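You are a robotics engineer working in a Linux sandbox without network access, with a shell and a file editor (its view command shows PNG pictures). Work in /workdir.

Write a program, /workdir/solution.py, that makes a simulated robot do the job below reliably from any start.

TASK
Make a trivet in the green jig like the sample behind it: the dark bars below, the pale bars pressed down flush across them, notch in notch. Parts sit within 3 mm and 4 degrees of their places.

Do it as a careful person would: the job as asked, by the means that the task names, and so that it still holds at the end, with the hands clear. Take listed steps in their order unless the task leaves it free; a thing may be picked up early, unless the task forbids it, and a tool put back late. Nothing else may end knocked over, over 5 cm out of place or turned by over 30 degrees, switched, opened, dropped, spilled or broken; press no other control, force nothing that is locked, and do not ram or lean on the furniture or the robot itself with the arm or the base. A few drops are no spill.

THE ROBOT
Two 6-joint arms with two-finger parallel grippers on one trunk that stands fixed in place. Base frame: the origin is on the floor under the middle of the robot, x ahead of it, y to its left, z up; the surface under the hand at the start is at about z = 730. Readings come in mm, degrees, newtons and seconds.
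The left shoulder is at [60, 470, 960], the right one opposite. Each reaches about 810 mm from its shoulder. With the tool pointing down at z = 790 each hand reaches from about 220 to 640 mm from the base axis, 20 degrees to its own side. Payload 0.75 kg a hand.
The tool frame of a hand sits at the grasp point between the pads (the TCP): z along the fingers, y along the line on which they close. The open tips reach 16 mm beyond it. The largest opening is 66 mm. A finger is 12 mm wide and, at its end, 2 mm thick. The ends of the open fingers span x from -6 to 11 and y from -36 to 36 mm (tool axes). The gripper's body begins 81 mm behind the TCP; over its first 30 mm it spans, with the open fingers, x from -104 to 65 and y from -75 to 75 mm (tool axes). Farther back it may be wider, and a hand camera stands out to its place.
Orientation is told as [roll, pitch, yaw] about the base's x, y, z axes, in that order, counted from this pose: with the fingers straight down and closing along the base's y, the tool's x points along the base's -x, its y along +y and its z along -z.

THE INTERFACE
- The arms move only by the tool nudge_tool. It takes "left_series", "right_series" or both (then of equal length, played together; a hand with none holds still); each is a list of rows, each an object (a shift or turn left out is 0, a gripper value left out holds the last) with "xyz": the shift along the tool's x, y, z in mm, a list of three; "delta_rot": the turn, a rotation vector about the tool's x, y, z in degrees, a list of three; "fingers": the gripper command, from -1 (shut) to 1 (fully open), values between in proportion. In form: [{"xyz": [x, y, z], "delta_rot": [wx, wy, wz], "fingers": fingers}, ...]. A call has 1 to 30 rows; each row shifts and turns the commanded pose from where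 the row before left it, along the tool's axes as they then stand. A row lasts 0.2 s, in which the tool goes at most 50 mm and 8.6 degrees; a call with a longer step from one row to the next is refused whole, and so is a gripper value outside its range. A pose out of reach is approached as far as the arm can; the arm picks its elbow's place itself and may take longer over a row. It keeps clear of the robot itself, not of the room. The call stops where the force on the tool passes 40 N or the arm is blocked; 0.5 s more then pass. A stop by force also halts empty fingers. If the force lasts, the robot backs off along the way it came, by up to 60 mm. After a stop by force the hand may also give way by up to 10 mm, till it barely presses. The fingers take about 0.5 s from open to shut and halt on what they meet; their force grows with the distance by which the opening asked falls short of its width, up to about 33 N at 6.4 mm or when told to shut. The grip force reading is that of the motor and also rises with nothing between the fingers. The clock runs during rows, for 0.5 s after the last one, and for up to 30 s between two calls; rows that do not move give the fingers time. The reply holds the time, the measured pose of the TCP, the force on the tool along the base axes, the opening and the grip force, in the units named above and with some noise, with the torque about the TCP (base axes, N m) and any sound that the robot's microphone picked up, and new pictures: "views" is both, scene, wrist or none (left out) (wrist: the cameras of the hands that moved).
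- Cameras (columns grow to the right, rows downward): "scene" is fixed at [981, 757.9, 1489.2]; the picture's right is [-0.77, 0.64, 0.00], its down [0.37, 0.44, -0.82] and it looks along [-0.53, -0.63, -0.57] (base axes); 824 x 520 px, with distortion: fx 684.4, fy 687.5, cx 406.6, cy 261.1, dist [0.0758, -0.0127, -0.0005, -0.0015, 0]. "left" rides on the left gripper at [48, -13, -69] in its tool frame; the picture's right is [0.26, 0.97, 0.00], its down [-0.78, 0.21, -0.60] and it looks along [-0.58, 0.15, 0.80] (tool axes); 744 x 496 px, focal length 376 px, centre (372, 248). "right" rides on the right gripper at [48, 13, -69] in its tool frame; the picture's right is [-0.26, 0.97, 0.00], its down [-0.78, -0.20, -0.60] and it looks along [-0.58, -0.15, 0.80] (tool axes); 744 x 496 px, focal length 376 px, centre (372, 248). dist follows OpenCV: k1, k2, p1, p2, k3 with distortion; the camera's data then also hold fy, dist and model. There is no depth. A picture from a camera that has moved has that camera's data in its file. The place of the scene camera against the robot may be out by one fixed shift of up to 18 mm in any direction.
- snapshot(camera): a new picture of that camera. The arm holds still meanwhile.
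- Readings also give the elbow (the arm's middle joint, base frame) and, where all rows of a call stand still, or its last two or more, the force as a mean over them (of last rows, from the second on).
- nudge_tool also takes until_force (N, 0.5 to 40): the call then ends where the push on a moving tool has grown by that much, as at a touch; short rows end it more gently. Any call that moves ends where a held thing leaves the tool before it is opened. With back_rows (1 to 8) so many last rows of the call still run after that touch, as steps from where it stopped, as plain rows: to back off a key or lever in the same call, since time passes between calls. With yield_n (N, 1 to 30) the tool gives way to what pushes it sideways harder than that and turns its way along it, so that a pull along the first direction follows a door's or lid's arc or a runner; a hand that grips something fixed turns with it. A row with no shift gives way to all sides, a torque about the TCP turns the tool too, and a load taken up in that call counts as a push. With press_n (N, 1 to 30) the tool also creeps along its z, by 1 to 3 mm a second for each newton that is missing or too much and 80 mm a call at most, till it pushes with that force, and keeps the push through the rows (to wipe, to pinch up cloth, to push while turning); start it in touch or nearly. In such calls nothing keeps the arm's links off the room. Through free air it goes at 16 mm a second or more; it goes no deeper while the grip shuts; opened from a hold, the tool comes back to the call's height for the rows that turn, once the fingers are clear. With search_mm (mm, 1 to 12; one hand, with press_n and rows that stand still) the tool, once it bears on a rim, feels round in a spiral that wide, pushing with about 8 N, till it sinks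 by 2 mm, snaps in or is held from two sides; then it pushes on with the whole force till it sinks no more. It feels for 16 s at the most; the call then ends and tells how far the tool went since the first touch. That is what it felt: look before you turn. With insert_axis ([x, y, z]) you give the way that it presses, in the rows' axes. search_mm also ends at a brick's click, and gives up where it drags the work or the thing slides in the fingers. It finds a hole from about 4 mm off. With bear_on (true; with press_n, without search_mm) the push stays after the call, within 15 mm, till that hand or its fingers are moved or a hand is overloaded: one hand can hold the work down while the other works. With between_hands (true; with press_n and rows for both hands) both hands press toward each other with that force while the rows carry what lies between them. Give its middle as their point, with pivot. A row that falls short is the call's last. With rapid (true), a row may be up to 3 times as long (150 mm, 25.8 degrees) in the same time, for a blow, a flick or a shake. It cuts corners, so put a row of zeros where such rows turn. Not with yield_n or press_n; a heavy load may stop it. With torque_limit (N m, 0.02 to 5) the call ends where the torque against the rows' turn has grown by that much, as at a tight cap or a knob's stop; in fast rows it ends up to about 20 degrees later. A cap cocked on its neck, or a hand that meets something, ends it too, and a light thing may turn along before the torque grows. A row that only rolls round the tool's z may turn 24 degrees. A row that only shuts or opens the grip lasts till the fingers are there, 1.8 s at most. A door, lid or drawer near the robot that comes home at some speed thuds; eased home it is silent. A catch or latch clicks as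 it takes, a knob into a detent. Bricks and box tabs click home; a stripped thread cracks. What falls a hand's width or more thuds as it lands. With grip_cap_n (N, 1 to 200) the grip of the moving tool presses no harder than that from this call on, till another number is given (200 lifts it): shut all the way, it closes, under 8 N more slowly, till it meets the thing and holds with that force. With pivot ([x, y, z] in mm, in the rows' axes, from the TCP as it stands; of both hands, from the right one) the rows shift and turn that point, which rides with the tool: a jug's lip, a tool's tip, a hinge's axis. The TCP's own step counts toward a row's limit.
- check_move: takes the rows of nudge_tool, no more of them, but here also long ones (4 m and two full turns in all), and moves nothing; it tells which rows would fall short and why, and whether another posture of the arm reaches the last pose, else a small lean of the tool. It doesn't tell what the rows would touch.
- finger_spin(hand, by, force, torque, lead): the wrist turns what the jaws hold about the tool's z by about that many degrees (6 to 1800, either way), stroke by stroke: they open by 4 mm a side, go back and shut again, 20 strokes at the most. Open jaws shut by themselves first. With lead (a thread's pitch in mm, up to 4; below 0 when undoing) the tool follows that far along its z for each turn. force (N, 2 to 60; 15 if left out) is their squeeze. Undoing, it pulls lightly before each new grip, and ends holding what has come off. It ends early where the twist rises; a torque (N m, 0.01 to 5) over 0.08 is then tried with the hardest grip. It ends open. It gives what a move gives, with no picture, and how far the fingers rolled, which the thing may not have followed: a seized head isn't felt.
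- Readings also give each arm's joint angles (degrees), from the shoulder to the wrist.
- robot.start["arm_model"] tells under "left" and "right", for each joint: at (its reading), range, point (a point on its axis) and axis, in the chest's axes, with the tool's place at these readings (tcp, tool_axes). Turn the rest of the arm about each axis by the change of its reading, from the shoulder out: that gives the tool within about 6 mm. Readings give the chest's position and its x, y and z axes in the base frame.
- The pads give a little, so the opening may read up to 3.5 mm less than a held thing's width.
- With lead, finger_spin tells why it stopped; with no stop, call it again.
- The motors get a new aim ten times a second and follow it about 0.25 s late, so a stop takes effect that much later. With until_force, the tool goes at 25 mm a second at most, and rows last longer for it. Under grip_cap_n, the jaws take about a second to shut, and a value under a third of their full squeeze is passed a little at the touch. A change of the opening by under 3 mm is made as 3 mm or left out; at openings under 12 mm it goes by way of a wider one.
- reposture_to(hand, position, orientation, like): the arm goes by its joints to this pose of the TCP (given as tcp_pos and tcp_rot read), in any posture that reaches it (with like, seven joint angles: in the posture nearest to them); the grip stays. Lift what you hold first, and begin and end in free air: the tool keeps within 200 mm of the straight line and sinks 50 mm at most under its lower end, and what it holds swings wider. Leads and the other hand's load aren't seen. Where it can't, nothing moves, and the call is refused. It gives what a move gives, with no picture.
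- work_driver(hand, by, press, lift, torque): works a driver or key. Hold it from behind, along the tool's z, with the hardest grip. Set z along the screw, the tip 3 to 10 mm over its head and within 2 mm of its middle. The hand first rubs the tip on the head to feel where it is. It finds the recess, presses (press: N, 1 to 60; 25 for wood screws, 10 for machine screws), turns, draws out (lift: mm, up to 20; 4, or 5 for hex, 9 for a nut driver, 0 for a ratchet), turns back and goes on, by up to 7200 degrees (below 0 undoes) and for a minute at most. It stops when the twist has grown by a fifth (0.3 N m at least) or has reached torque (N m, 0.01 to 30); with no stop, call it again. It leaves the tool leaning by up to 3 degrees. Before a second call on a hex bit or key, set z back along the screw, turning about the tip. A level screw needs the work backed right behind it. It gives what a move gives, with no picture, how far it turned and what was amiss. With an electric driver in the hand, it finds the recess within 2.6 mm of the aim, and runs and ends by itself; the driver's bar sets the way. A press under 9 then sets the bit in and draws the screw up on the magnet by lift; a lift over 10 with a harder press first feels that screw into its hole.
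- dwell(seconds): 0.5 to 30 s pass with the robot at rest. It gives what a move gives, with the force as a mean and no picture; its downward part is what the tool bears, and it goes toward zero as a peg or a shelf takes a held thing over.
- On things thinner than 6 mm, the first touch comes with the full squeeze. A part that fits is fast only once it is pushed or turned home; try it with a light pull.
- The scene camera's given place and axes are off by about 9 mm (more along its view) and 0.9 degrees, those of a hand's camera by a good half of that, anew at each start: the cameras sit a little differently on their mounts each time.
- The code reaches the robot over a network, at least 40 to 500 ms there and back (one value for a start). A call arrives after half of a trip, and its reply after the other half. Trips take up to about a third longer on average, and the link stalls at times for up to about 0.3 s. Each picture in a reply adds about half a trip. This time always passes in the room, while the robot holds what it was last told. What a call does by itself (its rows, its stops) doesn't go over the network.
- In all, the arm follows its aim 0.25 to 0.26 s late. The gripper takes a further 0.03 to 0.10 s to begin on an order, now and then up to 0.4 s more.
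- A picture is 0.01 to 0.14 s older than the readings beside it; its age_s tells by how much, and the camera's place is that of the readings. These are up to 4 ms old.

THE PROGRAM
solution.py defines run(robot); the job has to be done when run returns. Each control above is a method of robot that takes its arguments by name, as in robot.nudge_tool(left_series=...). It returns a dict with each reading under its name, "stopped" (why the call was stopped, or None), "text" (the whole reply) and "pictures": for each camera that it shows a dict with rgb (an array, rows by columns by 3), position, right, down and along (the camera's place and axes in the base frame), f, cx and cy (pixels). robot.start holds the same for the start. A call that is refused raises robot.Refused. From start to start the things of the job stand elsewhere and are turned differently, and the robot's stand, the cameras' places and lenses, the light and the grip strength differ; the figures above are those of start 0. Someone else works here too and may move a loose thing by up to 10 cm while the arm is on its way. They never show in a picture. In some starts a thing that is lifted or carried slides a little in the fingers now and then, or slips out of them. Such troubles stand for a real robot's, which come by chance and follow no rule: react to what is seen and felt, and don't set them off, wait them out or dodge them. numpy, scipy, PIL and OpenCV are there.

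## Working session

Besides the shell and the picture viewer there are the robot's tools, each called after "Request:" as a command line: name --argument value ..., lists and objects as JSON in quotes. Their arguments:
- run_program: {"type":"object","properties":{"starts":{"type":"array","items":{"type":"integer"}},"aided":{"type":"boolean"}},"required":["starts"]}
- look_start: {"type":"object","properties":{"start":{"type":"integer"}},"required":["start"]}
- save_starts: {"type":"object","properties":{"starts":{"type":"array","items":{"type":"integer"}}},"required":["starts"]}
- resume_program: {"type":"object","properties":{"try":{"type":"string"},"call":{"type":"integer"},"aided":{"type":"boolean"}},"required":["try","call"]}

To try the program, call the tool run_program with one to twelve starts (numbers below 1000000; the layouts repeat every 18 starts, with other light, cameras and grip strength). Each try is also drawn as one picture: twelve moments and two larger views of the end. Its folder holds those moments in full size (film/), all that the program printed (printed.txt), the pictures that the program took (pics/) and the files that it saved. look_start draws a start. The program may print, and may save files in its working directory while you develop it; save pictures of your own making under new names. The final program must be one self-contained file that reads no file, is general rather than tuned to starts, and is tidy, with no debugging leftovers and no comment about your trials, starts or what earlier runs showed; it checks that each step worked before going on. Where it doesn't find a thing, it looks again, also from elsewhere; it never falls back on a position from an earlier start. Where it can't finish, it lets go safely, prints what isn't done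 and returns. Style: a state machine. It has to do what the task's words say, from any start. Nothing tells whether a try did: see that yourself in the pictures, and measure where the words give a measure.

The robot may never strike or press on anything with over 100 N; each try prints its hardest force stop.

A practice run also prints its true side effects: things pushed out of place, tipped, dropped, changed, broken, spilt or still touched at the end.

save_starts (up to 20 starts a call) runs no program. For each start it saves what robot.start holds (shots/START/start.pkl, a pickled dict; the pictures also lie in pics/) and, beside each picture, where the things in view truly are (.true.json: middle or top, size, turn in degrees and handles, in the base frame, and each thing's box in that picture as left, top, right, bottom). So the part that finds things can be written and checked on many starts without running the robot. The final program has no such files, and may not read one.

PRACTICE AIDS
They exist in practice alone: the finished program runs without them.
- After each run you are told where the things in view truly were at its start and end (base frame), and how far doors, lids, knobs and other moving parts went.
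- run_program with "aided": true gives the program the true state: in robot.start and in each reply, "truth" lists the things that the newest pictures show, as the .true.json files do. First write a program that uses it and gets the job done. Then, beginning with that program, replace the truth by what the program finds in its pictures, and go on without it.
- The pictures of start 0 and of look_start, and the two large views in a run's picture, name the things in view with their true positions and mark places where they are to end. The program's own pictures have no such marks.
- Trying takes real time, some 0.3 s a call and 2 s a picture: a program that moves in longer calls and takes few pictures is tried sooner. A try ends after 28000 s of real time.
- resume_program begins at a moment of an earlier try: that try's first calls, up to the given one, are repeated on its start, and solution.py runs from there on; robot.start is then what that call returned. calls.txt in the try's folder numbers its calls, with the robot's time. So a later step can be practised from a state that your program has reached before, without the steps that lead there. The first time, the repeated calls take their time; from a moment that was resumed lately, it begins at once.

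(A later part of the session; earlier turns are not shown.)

```bash
cd /workdir; sed -n 1,290p src/i_job.py
```

```text
# ---------------------------------------------------------------- the job

State = enum.Enum("State", "SURVEY SEARCH CHOOSE APPROACH GRASP CARRY HAND_OVER LAY_DOWN INSERT PUSH_IN RELEASE "
                           "INSPECT PRESS VERIFY RECOVER FINISH DONE")


class Job:
    """The state machine: each state is the method of that name, which returns the next state."""

    # Views of the table: place from the jig's middle (ahead, outward), the hand's heading and its distance.
    SIGHTS = ((0, 0, -40, 380), (60, 230, 0, 340), (0, 60, 180, 280), (-150, 200, 180, 330),
              (-170, 220, -90, 330), (-170, 90, -90, 330), (50, 220, -90, 350), (50, 300, 180, 350),
              (-60, 330, -45, 360), (140, 180, -30, 330), (-170, -40, -135, 350))
    # Doubts about a bar's pose: none, nudged on the table, steady in the fingers, in its lane.
    UNMOVED = np.zeros(6)
    NUDGED = spread([3, 3, 0], [0, 0, 2])
    STEADY = spread([0.1, 0, 0.1], [0.1, 0.1, 0])
    SEATED = spread([0.5, 0.5, 3], [1, 1, 0.5])
    # Aims for a bar that is going in, in the order of trying: mm away from the shoulder, as the arm gives that way.
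    AIMS = (-0.6, -2.0, 0.8, -3.3)
    # The share of its outline that a bar in its lane has to show: as it is let go, and among the other bars.
    CLEAR_ALONE, CLEAR_AMONG = {DARK: 0.55, PALE: 0.72}, {DARK: 0.3, PALE: 0.8}
    # How many choices of a bar and setbacks there may be in all before the job is given up.
    PATIENCE = 55

    def __init__(self, robot):
        self.world = World(robot)
        self.plan = self.arm = self.bar = self.gripped_face = self.clear_look = None
        self.effort = self.attempts = self.reviews = 0
        self.faults = []

    def run(self):
        state = State.SURVEY
        while state is not State.DONE:
            try:
                state = getattr(self, state.name.lower())()
            except Stopped as reason:
                print("Setback in %s: %s" % (state.name, reason))
                self.effort += 1
                state = State.RECOVER if self.effort < self.PATIENCE + 15 else State.DONE
        for bar in self.world.bars:
            if bar.lane is None or bar in self.faults:
                print("Not done: the %s is not in its place." % bar.name)

    # Moving and looking.

    def other(self, arm):
        return next(other for other in self.world.arms.values() if other is not arm)

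    def take_up(self, arm):
        """Makes this the working arm and parks any other out of its way."""
        for other in self.world.arms.values():
            tool = pose(hand_axes(-0.3 * other.outward, 0), (290, 440 * other.outward, 960))
            if other is not arm and np.linalg.norm(other.tool[:3, 3] - tool[:3, 3]) > 40:
                self.lift(other)
                other.move(tool, opening=FULL_OPENING)
        self.arm = arm

    @staticmethod
    def lift(arm, height=LIFT, **options):
        """Raises the hand straight up until it and its load are this far above the finished trivet."""
        rise = TABLE_Z + PLATE_HEIGHT + BAR_HEIGHT + height - carry(arm.tool, arm.extremes())[:, 2].min()
        if rise > 8 or options:
            tool = raised(arm.tool, max(rise, 0))
            joints = arm.joints_for(tool)
            if joints is None:
                joints = arm.reaching(arm.joints, FINGERTIP, carry(tool, FINGERTIP), [0, 1, 2])
            arm.drive(joints, pace=20, learn=False, **options)

    def look_at(self, arms, place, heading, distance, gaze=STEEP):
        """A picture of a place by one of these hands, facing about along `heading`; None if out of reach."""
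        _, joints, arm = min(((*vantage(arm, place, heading, distance, gaze), arm) for arm in arms),
                             key=lambda option: option[0] + 0.25 * (option[2] is not self.arm))
        if joints is None:
            return None
        self.take_up(arm)
        self.lift(arm)
        arm.drive(joints, opening=FULL_OPENING, look=True)
        return arm.view

    def sight(self, arm, ahead, outward, heading, distance):
        place = carry(self.world.jig.pose, [ahead, outward * arm.outward, 0])
        return self.look_at([arm], place, heading * arm.outward * DEG, distance)

    def miss(self, goal, point):
        return carry(self.arm.tool, point) - carry(goal, point)

    def descend(self, goal, point, heights, tolerance, **options):
        """Steps down to these heights over the goal and lines up at the last of them."""
        for height in heights:
            self.arm.creep(point, carry(raised(goal, height), point), **options)
        self.line_up(goal, point, heights[-1], tolerance)

    def line_up(self, goal, point, height, tolerance, tries=4):
        for _ in range(tries):
            miss = self.miss(goal, point)
            if np.linalg.norm(miss[:2]) < tolerance and miss[2] < height + 2:
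                return
            self.arm.creep(point, carry(raised(goal, min(height, miss[2])), point))

    # Finding things.

    def missing(self):
        return [bar for bar in self.world.bars if not bar.known]

    def jig_views(self):
        self.take_up(None)
        yield self.world.overview()
        for arm, ahead, outward in itertools.product(self.world.arms.values(), (480, 380), (0, 150)):
            yield self.look_at([arm], np.array([ahead, outward * arm.outward, TABLE_Z]), -0.7 * arm.outward, 420)

    def survey(self):
        """Finds the jig, the sample and the bars, and learns each arm's errors on the way."""
        world = self.world
        for view in filter(None, self.jig_views()):
            if find_jig(world, view):
                find_sample(world, view)
                break
        else:
            print("The jig was not found.")
            return State.FINISH
        for side in SIDES[::-1]:
            arm = world.arms[side]
            for number, view in enumerate(filter(None, (self.sight(arm, *sight) for sight in self.SIGHTS[:4]))):
                if number == 0:
                    world.absorb([view], [arm], None, 50)
                world.register(view)
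                find_sample(world, view)
                find_bars(world, view)
                world.absorb([view])
        return State.CHOOSE

    def search_views(self):
        """Pictures of where the missing bars last were, then of the whole table, then of each part of it."""
        for bar, heading in itertools.product(self.missing(), np.array([0, 180, 90, -90]) * DEG):
            if bar.last_place is not None and not bar.known:
                yield self.look_at(self.world.arms.values(), bar.last_place, heading, 360)
        self.take_up(None)
        yield self.world.overview()
        for side in SIDES[::1 if self.missing()[0].material == DARK else -1]:
            for sight in self.SIGHTS[4:] + self.SIGHTS[:4]:
                yield self.sight(self.world.arms[side], *sight)

    def search(self):
        """Looks for the missing bars, which may have been moved or may have fallen."""
        world, tried = self.world, []
        for view in filter(None, self.search_views()):
            world.absorb([view])
            find_bars(world, view)
            world.pin(view)
            for bar, frame in stray_strips(world, view):
                if sum(other is bar and np.linalg.norm(place - frame[:2, 3]) < 25 for other, place in tried) < 2:
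                    tried.append((bar, frame[:2, 3]))
                    bar.known = self.examine(bar, frame, view)
                    if bar.known and self.settle(bar):
                        self.bar = bar
                        return State.PRESS
            if not self.missing():
                break
        for bar in self.missing():
            bar.searches += 1
        return State.CHOOSE

    def examine(self, bar, frame, first):
        """Looks at a strip of wood from more sides, to learn whether it is the bar and which way up it lies."""
        world, views = self.world, [first]
        for heading in yaw_of(frame) + np.array([90, -90, 130, -50]) * DEG:
            world.put(bar, frame, np.zeros(6))
            view = self.look_at(world.arms.values(), frame[:3, 3], heading, 280, OBLIQUE)
            if view is None:
                break
            world.absorb([view], [self.arm, world.jig] + [other for other in world.bars if other is not bar])
            world.pin(view)
            views.append(view)
            if len(views) > 2:
                agreement = fit_stray(world, views, bar, frame)
                if agreement > 0.9 - 0.05 * len(views) or agreement < 0.45:
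                    return agreement > 0.45
        return False

    def settle(self, bar):
        """Takes a bar that was found near the table to lie flat on it; tells whether it has fallen into a lane."""
        world, face = self.world, face_frame(bar.pose)
        level = TABLE_Z + section(bar.pose)[1] / 2
        if np.abs(carry(face, bar.ends)[:, 2] - level).max() < 4 and face[2, 2] > np.cos(15 * DEG):
            flat = flat_pose(*face[:2, 3], level, yaw_of(face))
            world.put(bar, flat @ inverse(quarter_turn(bar.pose)), self.NUDGED)
            world.absorb([self.arm.view])
        if bar.material == DARK or self.next_material() == PALE:
            lowest = carry(inverse(world.jig.pose) @ bar.pose, bar.ends)[:, 2].min() - BAR_HEIGHT / 2
            standing = bar.pose[2, 2] > np.cos(15 * DEG) and not bar.jammed
            for lane in free_lanes(world, bar):
                beside, above = misfit(world, bar, lane)
                wedged = bar.material == PALE and beside < 6 and lowest < 4
                if wedged or standing and beside < 2.5 and above < self.rim(bar) - 2:
                    bar.lane = lane
        return bar.lane is not None

    # Taking a bar.

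    def next_material(self):
        return next((bar.material for bar in self.world.bars if bar.lane is None), None)

    def choose(self):
        """Picks the next bar to move; the dark ones all go in before the first pale one."""
        self.effort += 1
        if self.next_material() is None:
            return State.VERIFY
        if self.effort > self.PATIENCE:
            return State.FINISH
        searches = min((bar.searches for bar in self.missing()), default=np.inf)
        self.plan = next_transfer(self.world, self.next_material()) if searches else None
        if self.plan is None:
            return State.SEARCH if searches < 3 else State.FINISH
        self.bar, self.attempts = self.plan.bar, 0
        return State.APPROACH

    def pick_goal(self):
        return face_frame(self.bar.pose) @ self.plan.pick @ self.plan.grip

    def still_there(self, widths):
        world, view, bar = self.world, self.arm.view, self.bar
        agreement = world.follow(view, bar, widths)
        return agreement > 0.8 and bar.last_place is not None or agreement > 0 and ends_fit(world, view, bar)

    def approach(self):
        """Comes over the bar and makes sure that it still lies there."""
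        arm, bar = self.plan.arm, self.bar
        self.take_up(arm)
        self.lift(arm)
        arm.move(raised(self.pick_goal(), 85), opening=50, look=True)
        if self.still_there((self.NUDGED, 3 * self.NUDGED)):
            arm.hover(self.pick_goal(), FINGERTIP, 32, look=True)
            if self.still_there((self.UNMOVED, self.NUDGED)):
                return State.GRASP
        bar.failed_grips.append((arm.side, self.plan.grip))
        bar.lose()
        return State.CHOOSE

    def close_on(self, arm, face, skew):
        """Shuts the fingers on the bar, up to `skew` degrees off this face, and takes it to sit square in them."""
        bar = self.bar
        arm.grip(0)
        if not -3.5 < arm.opening + 1 - section(face)[0] < 3 + skew / 4:
            raise Stopped("the fingers did not close on the bar")
        held = inverse(arm.tool) @ bar.pose @ face
        square = pose(turn([0, np.pi + pitch_in_hand(held), 0]), held[:3, 3] * [1, 0, 1])
        doubt = spread([0.7, 0.4, 1 + skew / 10], [1.5 + skew / 4, 1 + skew / 10, 0.7])
        self.gripped_face, self.clear_look = face, None
        self.world.put(bar, square @ inverse(face), doubt, arm)

    def grasp(self):
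        arm, bar, goal = self.arm, self.bar, self.pick_goal()
        self.descend(goal, FINGERTIP, [17], 2.5, opening=section(bar.pose)[0] + GRASP_ROOM)
        self.descend(goal, FINGERTIP, [6, 0], 1.4)
        if self.miss(goal, FINGERTIP)[2] > 3.5:
            raise Stopped("the fingers did not get down beside the bar")
        face = quarter_turn(bar.pose) @ flat_pose(0, 0, 0, np.pi * (self.plan.pick[0, 0] < 0))
        self.close_on(arm, face, abs(self.plan.pick[2, 1]) / DEG)
        arm.move(raised(arm.tool, LIFT), pace=20, look=True)
        return State.CARRY

    # With a bar in the hand.

    def watch_load(self):
        """Finds how the bar now sits in the fingers; false if the picture does not show it."""
        world, view, bar = self.world, self.arm.view, self.bar
        if self.arm.opening < 9:
            raise Stopped("the bar has slipped out")
        held, steady = bar.value, self.clear_look and looks_the_same(world, view, self.clear_look, bar)
        agreement = world.follow(view, bar, [self.STEADY, slide(held)] + [3 * slide(held)] * (not steady))
        if agreement < 0.7 and not steady:
            guesses = [pose(place=(0, 0, sunk)) @ swung(held, angle)
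                       for angle in np.arange(-90, 91, 10) * DEG for sunk in (0, 7)]
            agreement = world.refit([view], bar, [(guess, slide(guess)) for guess in guesses],
                                    max(agreement + 0.15, 0.7), 0.9) or agreement
        if agreement > 0.75:
            self.clear_look = view
        return agreement > 0

    def place_goal(self):
        target = seat(self.world, self.bar.material, self.plan.lane)
        return target @ self.plan.place @ inverse(self.bar.value @ self.gripped_face)

    def fit_to_insert(self):
        """Whether the bar, as it is seen to sit in the fingers, can go into its lane."""
        if not self.watch_load() or self.plan.lane is None:
            return False
        things, goal = boxes(self.world), self.place_goal()
```

```bash
cd /workdir; sed -n 290,560p src/i_job.py; cat dev/mk; cat dev/trace.py | head -120
```

```text
        things, goal = boxes(self.world), self.place_goal()
        grip_depth = BAR_HEIGHT / 2 - carry(inverse(self.bar.value), FINGERTIP)[2]
        return (self.arm.chain.slack(self.arm.joints_for(goal)) > -DEG and 2 < grip_depth < BAR_HEIGHT + 1
                and finger_room(raised(goal, 4.5), BAR_WIDTH + 4, things) > 0
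                and distances(carry(goal, HAND_CORNERS[:-1]), things).min() > 3)

    def carry(self):
        """Takes the bar over its lane, unless it has to be turned over or gripped anew first."""
        fit = self.fit_to_insert()
        if self.attempts > 3 or self.effort > self.PATIENCE:
            return State.LAY_DOWN
        if not is_upright(self.gripped_face):
            return State.HAND_OVER
        if not fit:
            if self.plan.lane is not None:
                self.bar.failed_grips.append((self.arm.side, self.plan.grip))
            return State.LAY_DOWN
        self.arm.move(raised(self.place_goal(), LIFT), look=True)
        return State.INSERT

    def hand_over(self):
        """Turns the bar by a quarter: the other hand takes it at right angles to this one."""
        world, bar, giver, taker = self.world, self.bar, self.arm, self.other(self.arm)
        chosen = meeting(world, bar, self.gripped_face, taker)
        if chosen is None:
            return State.LAY_DOWN
        self.lift(giver, 80)
        giver.move(chosen.tool, look=True)
        before = bar.value
        if not self.watch_load() or np.abs(carry(bar.value, bar.ends) - carry(before, bar.ends)).max() > 12:
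            raise Stopped("the bar has moved in the fingers")
        try:
            for distance in (80, 32):
                taker.move(backed(bar.pose @ chosen.face @ chosen.grip, distance), opening=40, look=True)
                if not world.follow(taker.view, bar, (self.STEADY, slide(bar.value))):
                    raise Stopped("the other hand does not see the bar")
            for distance in (14, 4, 0):
                taker.creep(FINGERTIP, carry(backed(bar.pose @ chosen.face @ chosen.grip, distance), FINGERTIP))
            self.close_on(taker, chosen.face, 6)
        finally:
            holder, idle = bar.arm, self.other(bar.arm)
            self.arm = holder
            idle.grip(40)
            idle.move(backed(idle.tool, 70), pace=15)
            self.take_up(holder)
        taker.send([], look=True)
        return State.CARRY

    def lay_down(self):
        """Lays the bar on bare table, for the other arm or for a new grip."""
        arm, bar = self.arm, self.bar
        rest, goal = resting_place(self.world, bar, self.gripped_face, self.plan.spot)
        self.plan = self.plan._replace(lane=None, spot=rest)
        self.lift(arm, 35)
        hanging = max(TABLE_Z - carry(goal, arm.extremes())[:, 2].min(), 0)
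        arm.move(raised(goal, LIFT + hanging), look=True)
        self.watch_load()
        arm.hover(goal, FINGERTIP, 16, pace=12)
        for height in (6, 0):
            arm.creep(FINGERTIP, carry(raised(goal, height), FINGERTIP), learn=height > 0)
        arm.push(arm.reading_for(goal), FINGERTIP, 3)
        return State.RELEASE

    @staticmethod
    def rim(bar):
        """The height over its place at which a bar first meets the holders or the dark bars."""
        return HOLDER_HEIGHT if bar.material == DARK else BAR_HEIGHT

    def heights_left(self):
        """How far above its place the held bar still is at each of its outer notches."""
        goal, bar = self.place_goal(), self.bar
        return np.array([self.miss(goal, carry(bar.value, [along, 0, 0]))[2]
                         for along in notch_places(bar.length)[[0, -1]]])

    def engaged(self):
        """Whether the held bar is so far in that lifting it might pull the trivet apart."""
        beside = np.linalg.norm(self.miss(self.place_goal(), self.bar.value[:3, 3])[:2])
        return beside < 5 and self.heights_left().min() < 6.5 and self.heights_left().mean() < 8

    def aimed(self, shift):
        goal = self.place_goal()
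        outward = np.r_[(goal[:3, 3] - self.arm.chain.shoulder)[:2], 0, 0, 0, 0]
        return nudged(goal, shift * outward / np.linalg.norm(outward))

    def insert(self):
        """Lines the bar up by eye just above its lane and lowers it past the rim."""
        arm, bar, rim = self.arm, self.bar, self.rim(self.bar)
        for height in (28, 15, None):
            if not self.fit_to_insert() or not height and np.ptp(self.heights_left()) > 10:
                raise Stopped("the bar has moved in the fingers")
            if height:
                arm.hover(raised(self.place_goal(), rim / 2), bar.value[:3, 3], rim / 2 + height, look=True)
        goal, middle = self.aimed(self.AIMS[0]), bar.value[:3, 3]
        self.descend(goal, middle, [rim + 9, rim + 3.5], 1.0)
        arm.creep(middle, carry(raised(goal, rim - 5), middle), learn=False)
        if self.heights_left().mean() > rim - 2.5:
            arm.push(arm.reading_for(raised(goal, rim - 3)), middle, 4)
        if self.heights_left().mean() > rim - 2:
            raise Stopped("the bar rests on the rim")
        return State.PUSH_IN

    def push_in(self):
        """Pushes the bar in. Where it hangs in the mouths of the notches, it is eased off and aimed a little aside."""
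        arm, middle, mouth = self.arm, self.bar.value[:3, 3], BAR_HEIGHT / 2
        for number, goal in enumerate(map(self.aimed, self.AIMS)):
            if number:
                arm.creep(middle, carry(raised(goal, mouth + 4), middle), learn=False)
            if self.heights_left().mean() > mouth:
                self.line_up(goal, middle, mouth + 4, 1.0, tries=2)
                arm.creep(middle, carry(raised(goal, mouth - 3), middle), learn=False)
            if 2 < self.heights_left().mean() < mouth + 3:
                arm.push(arm.reading_for(goal), middle, 5)
            if np.abs(self.heights_left() - mouth).max() > 2.5:
                break
        if 2 < self.heights_left().mean() < mouth + 3:
            arm.push(arm.reading_for(goal), middle, 10)
        if not self.engaged():
            raise Stopped("the bar did not go down")
        return State.RELEASE

    def release(self):
        world, arm, bar = self.world, self.arm, self.bar
        if arm.opening < 9:
            raise Stopped("the bar has slipped out")
        arm.push(arm.joints, FINGERTIP, 0)
        width = arm.opening
        arm.grip(width + GRASP_ROOM)
        if arm.opening < width + 7:
            arm.grip(width + GRASP_ROOM + 4)
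        bar.lane, bar.jammed = self.plan.lane, False
        if bar.lane is None:
            world.put(bar, self.plan.spot, self.NUDGED)
        else:
            world.put(bar, seat(world, bar.material, bar.lane), self.SEATED)
        self.lift(arm, 15)
        self.lift(arm, 65, opening=FULL_OPENING, look=True)
        return State.INSPECT

    # With the bar let go.

    def inspect(self):
        """Sees whether the bar lies as it should now that the fingers are off it."""
        world, view, bar = self.world, self.arm.view, self.bar
        if bar.lane is None:
            if self.attempts or world.follow(view, bar, (self.UNMOVED, 2 * self.NUDGED)) < 0.6:
                bar.lose()
            return State.VERIFY if self.attempts > 1 else State.CHOOSE
        agreement = world.follow(view, bar, (self.UNMOVED, spread(3, 2)))
        if agreement > self.CLEAR_ALONE[bar.material] and misfit(world, bar, bar.lane)[0] < 2.8:
            return State.PRESS
        bar.lose()
        return State.CHOOSE

    def press(self):
        """Presses the bar home with the shut fingertips and feels whether it lies flush at both ends.

        If not, it is pressed harder and all along, from its lower end on."""
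        world, bar = self.world, self.bar
        home = seat(world, bar.material, bar.lane)
        tooth = min(1.5 * PITCH, bar.length / 2 - 8)
        offsets = notch_places(bar.length) if bar.material == PALE else (-tooth, tooth)
        places = sorted(carry(home, block(offsets, [0], [BAR_HEIGHT / 2])),
                        key=lambda place: np.linalg.norm(place - self.arm.chain.shoulder))
        heights = [self.press_on(places[end], 17) for end in (0, -1)]
        if max(heights) > 1.5:
            for place in places if heights[0] < heights[1] else places[::-1]:
                self.press_on(place, 24)
            heights = [self.press_on(places[end], 17) for end in (0, -1)]
        self.lift(self.arm)
        bar.jammed = min(heights) < -4 or max(heights) > 3.5
        if bar.jammed:
            bar.lose()
        else:
            world.put(bar, home, self.SEATED)
        return State.CHOOSE

    def press_on(self, place, force):
        """Presses on a place, if a hand reaches it, and tells how far above it the fingertips stayed."""
        way = pressing_pose(self.world, place, self.arm)
        if way is None:
            return 0.0
        arm, goal, point = way
        turning = np.linalg.norm(twist_between(arm.tool, goal)[3:])
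        if arm is not self.arm or arm.opening > 5 or turning > 0.3:
            self.take_up(arm)
            self.lift(arm)
            arm.move(raised(goal, 45), opening=0, look=True)
            self.world.absorb([arm.view])
        arm.hover(goal, point, 20)
        self.descend(goal, point, [11], 2)
        height = np.inf
        with contextlib.suppress(Stopped):
            arm.push(arm.reading_for(goal), point, force)
            height = self.miss(goal, point)[2]
        arm.move(raised(goal, 22), learn=False)
        return height

    def verify(self):
        """Looks over the bars in the jig from both sides; those that do not lie right are to be looked at anew."""
        world = self.world
        seen = {bar: 0.0 for bar in world.bars if bar.lane is not None}
        for bar in seen:
            world.put(bar, seat(world, bar.material, bar.lane), self.SEATED)
        for arm in (self.arm, self.other(self.arm)):
            for view in filter(None, (self.sight(arm, 0, 0, heading, 260) for heading in (-135, -45))):
                world.register(view)
                seen = {bar: max(share, world.agreement([view], bar)) for bar, share in seen.items()}
        self.faults = [bar for bar, share in seen.items()
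                       if share < self.CLEAR_AMONG[bar.material] or max(misfit(world, bar, bar.lane)) > 2.5]
        free = [bar for bar in self.faults if not is_covered(world, bar)]
        self.reviews += self.next_material() is None
        if self.reviews > 2 or len(self.faults) - len(free) > 3:
            return State.FINISH
        for bar in free:
            bar.lose()
        return State.FINISH if self.next_material() is None else State.CHOOSE

    def recover(self):
        """Gets the hand clear after a setback and goes on from what it now holds."""
        arm, bar = self.arm, self.bar
        if arm is None:
            return State.SURVEY if bar is None else State.CHOOSE
        if bar and bar.arm and arm.opening > 9:
            if self.plan.lane is not None and self.engaged():
                return State.RELEASE
            self.attempts += 1
            if self.attempts > 7:
                self.plan = self.plan._replace(lane=None, spot=bar.pose)
                return State.RELEASE
            self.lift(arm, 45, look=True)
            return State.CARRY
        if self.plan and bar.known and bar.lane is None:
            if bar.arm is None:
                bar.failed_grips.append((arm.side, self.plan.grip))
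            bar.lose()
        self.plan = None
        if arm.opening > 5:
            arm.grip(min(max(arm.opening + 8, BAR_WIDTH + GRASP_ROOM), FULL_OPENING))
        self.lift(arm)
        if bar is None:
            return State.SURVEY
        return State.CHOOSE if bar.lane is None else State.PRESS

    def finish(self):
        self.take_up(None)
        return State.DONE


def run(robot):
    Job(robot).run()
#!/bin/bash
cd /workdir; cat src/[a-z]_*.py dev/dbg.py dev/trace.py "$@" > solution.py; python3 -m py_compile solution.py

# ---- dev tracing
import pickle,time,traceback
np.set_printoptions(suppress=True,linewidth=200,precision=1)
LOG=[]; DRIVES=[]; NP=[0]; KEEP=[True]; J=[None]; LINES=[]
_print=print
def note(*a): LINES.append(' '.join(str(x) for x in a))
class Rec:
    def __init__(s,r): s.r=r; s.start=r.start; s.Refused=r.Refused; LOG.append(('start',{},r.start))
    def __getattr__(s,n):
        def f(**k):
            rep=getattr(s.r,n)(**k); LOG.append((n,k,rep))
            if rep.get('stopped') or 'sound' in rep.get('text','') or 'heard' in rep.get('text',''): note('   !call',len(LOG)-1,rep.get('stopped'),[l for l in rep['text'].split('\n') if 'sound' in l or 'heard' in l])
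            return rep
        return f
def _wrap(cls,name,after):
    f=getattr(cls,name)
    def g(self,*a,**k):
        pre=after(self,None,a,k,True)
        try: r=f(self,*a,**k)
        except Stopped as e:
            note('   stopped in',name,e); raise
        after(self,(pre,r),a,k,False); return r
    setattr(cls,name,g)
def _drive(self,r,a,k,pre):
    if pre: return self.joints
    DRIVES.append((self.side,r[0],a[0],a[1] if len(a)>1 else False,self.aim,self.joints,self.droop.copy(),k.get('learn',True)))
_wrap(Arm,'drive',_drive)
def _force(arm): return np.array([r for _,_,r in LOG if arm.side+'_contact_force' in r][-1][arm.side+'_contact_force'])
ST=[None]
def _fine(tag):
    def f(self,r,a,k,pre):
        j=J[0]
        if pre or j.plan is None or j.bar is None: return
        if j.bar.arm is self and j.plan.lane is not None:
            g=j.place_goal(); e=carry(self.tool,carry(j.bar.value,j.bar.ends))-carry(g,carry(j.bar.value,j.bar.ends)); e=e@seat(j.world,j.bar.material,j.plan.lane)[:3,:3]
            note('    ',tag,'#%d'%(len(LOG)-1),'along %.1f across %.1f/%.1f h %.1f/%.1f'%(e[:,0].mean(),e[0,1],e[1,1],e[0,2],e[1,2]),*(['F',_force(self),a[2]] if tag=='push' else []))
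        elif j.bar.arm is self: note('    ',tag,'#%d'%(len(LOG)-1),'z ends',carry(j.bar.pose,j.bar.ends)[:,2],_force(self))
        elif ST[0] in('approach','grasp'): note('    ',tag,'#%d'%(len(LOG)-1),j.miss(j.pick_goal(),FINGERTIP)@face_frame(j.bar.pose)[:3,:3])
        elif ST[0]=='hand_over': note('    ',tag,'#%d'%(len(LOG)-1),'tip on bar',carry(inverse(j.bar.pose)@self.tool,FINGERTIP),_force(self))
        else: note('    ',tag,'#%d'%(len(LOG)-1),carry(self.tool,FINGERTIP),_force(self))
    return f
for _n in ('hover','creep','push'): _wrap(Arm,_n,_fine(_n))
def shot(w,v,tag):
    NP[0]+=1; cv2.imwrite(f'v{NP[0]:03d}_{tag}.jpg',draw(w,v)); return NP[0]
def _refit(self,r,a,k,pre):
    v,b=a[0][-1],a[1]
    if pre: return b.value.copy(),self.arms[v.camera].tool if v.camera in self.arms else None
    d=twist_between(r[0][0],b.value)
    note('   fit v%d'%shot(self,v,ST[0]),ST[0],'n=%d'%len(a[2]),'%.2f'%r[1],'' if r[1] else '(%.2f)'%self.agreement(a[0],b),'bar',d[:3],d[3:]/DEG,*(['tool',twist_between(r[0][1],self.arms[v.camera].tool)[:3],'op',self.arms[v.camera].opening] if r[0][1] is not None else []))
_wrap(World,'refit',_refit)
def _press_on(self,r,a,k,pre):
    if not pre: note('   press_on',self.arm.side,'lean %.0f'%np.degrees(np.arccos(-self.arm.tool[2,2])),nm(self.bar),'force',a[1],'h %.1f'%r[1])
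_wrap(Job,'press_on',_press_on)
def _rpy(T): return Rotation.from_matrix(T[:3,:3]).as_euler('xyz',degrees=True).round()
def _examine(self,r,a,k,pre):
    if pre: note('   examine',nm(a[0]),'at',a[1][:3,3],_rpy(a[1]))
    else: note('   examined',r[1],a[0].pose[:3,3],_rpy(a[0].pose))
_wrap(Job,'examine',_examine)
_fb=find_bars
def find_bars(w,v):
    k=[b for b in w.bars if not b.known]; _fb(w,v)
    note('   find v%d'%shot(w,v,'find'),v.camera,[(nm(b),b.pose[:3,3].round().tolist()) for b in k if b.known])
_ef=ends_fit
def ends_fit(w,v,b):
    r=_ef(w,v,b)
    if not r: note('   ends do not fit',(wood_at_ends(w,v,b).ravel()*100).round())
    return r
_mt=meeting
def meeting(w,b,f,t):
    r=_mt(w,b,f,t)
    if r: note('   meeting cost %.1f'%r.cost,'giver',r.tool[:3,3],'taker tip',carry(r.face@r.grip,FINGERTIP),'giver tip',carry(inverse(b.value),FINGERTIP))
    return r
def _state(name):
    def f(self,r,a,k,pre):
        if pre: ST[0]=name; return
        w=self.world; T=self.plan
        if name=='survey': note('jig',w.jig.pose[:3,3],'t',LOG[-1][2].get('clock'))
        if name=='choose' and T and r[1] is State.APPROACH:
            tilt=np.degrees(np.arctan2(-T.grip[0,2],-T.grip[2,2])); off=carry(T.grip,FINGERTIP)[0]; ro=lambda X: None if X is None else round(np.degrees(np.arcsin(X[2,1])))
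            note('#%d t=%.0f'%(len(LOG)-1,LOG[-1][2].get('clock',0)),T.arm.side,T.bar.name,T.bar.pose[:3,3],'->',T.lane if T.spot is None else T.spot[:2,3],f'cost {T.cost:.1f} tilt {tilt:.0f} off {off:.0f} roll {ro(T.pick)} lean {ro(T.place)}')
        elif name=='inspect':
            b=self.bar; note('   inspect',np.round(misfit(w,b,b.lane),1) if b.lane is not None else ('table',b.known),'->',r[1].name)
        elif name=='verify':
            note('   verify v%d'%shot(w,self.arm.view,'verify'),[(nm(b),np.round(misfit(w,b,b.lane),1).tolist()) for b in w.bars if b.lane is not None],[nm(b) for b in self.faults],'->',r[1].name)
            for a_ in w.arms.values(): note('   calib',a_.offsets.value/DEG,a_.sag.value/DEG,a_.droop/DEG,w.stand.value)
        elif name in ('recover','search','press','finish','hand_over','lay_down'): note('  ',name,'#%d'%(len(LOG)-1),'->',r[1].name)
    return f
for _s in State:
    if hasattr(Job,_s.name.lower()): _wrap(Job,_s.name.lower(),_state(_s.name.lower()))
def print(*a):
    note(*a)
    if 'Setback' not in str(a[0]): _print(' '.join(map(str,a))[-900:] if 'Traceback' in str(a[0]) or 'File' in str(a[0]) else str(a[0])[:110])
def run(robot):
    t=time.time()
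    try:
        J[0]=Job(Rec(robot)); J[0].run()
    except Exception: print(traceback.format_exc()[-900:])
    finally:
        _print('setbacks',sum('Setback' in l for l in LINES),'calls',len(LOG),'clock',[r.get('clock') for _,_,r in LOG if 'clock' in r][-1],'real %.0f'%(time.time()-t),'cpu %.0f'%time.process_time())
        open('trace.txt','w').write('\n'.join(LINES)+'\n')
        for n,k,r in LOG:
            for p in r.get('pictures',{}).values(): p['rgb']=cv2.imencode('.png',p['rgb'])[1]
        pickle.dump((LOG,DRIVES),open('log.pkl','wb'))
```

```bash
cd /workdir; dev/mk && wc -l solution.py
```

```text
2099 solution.py
```

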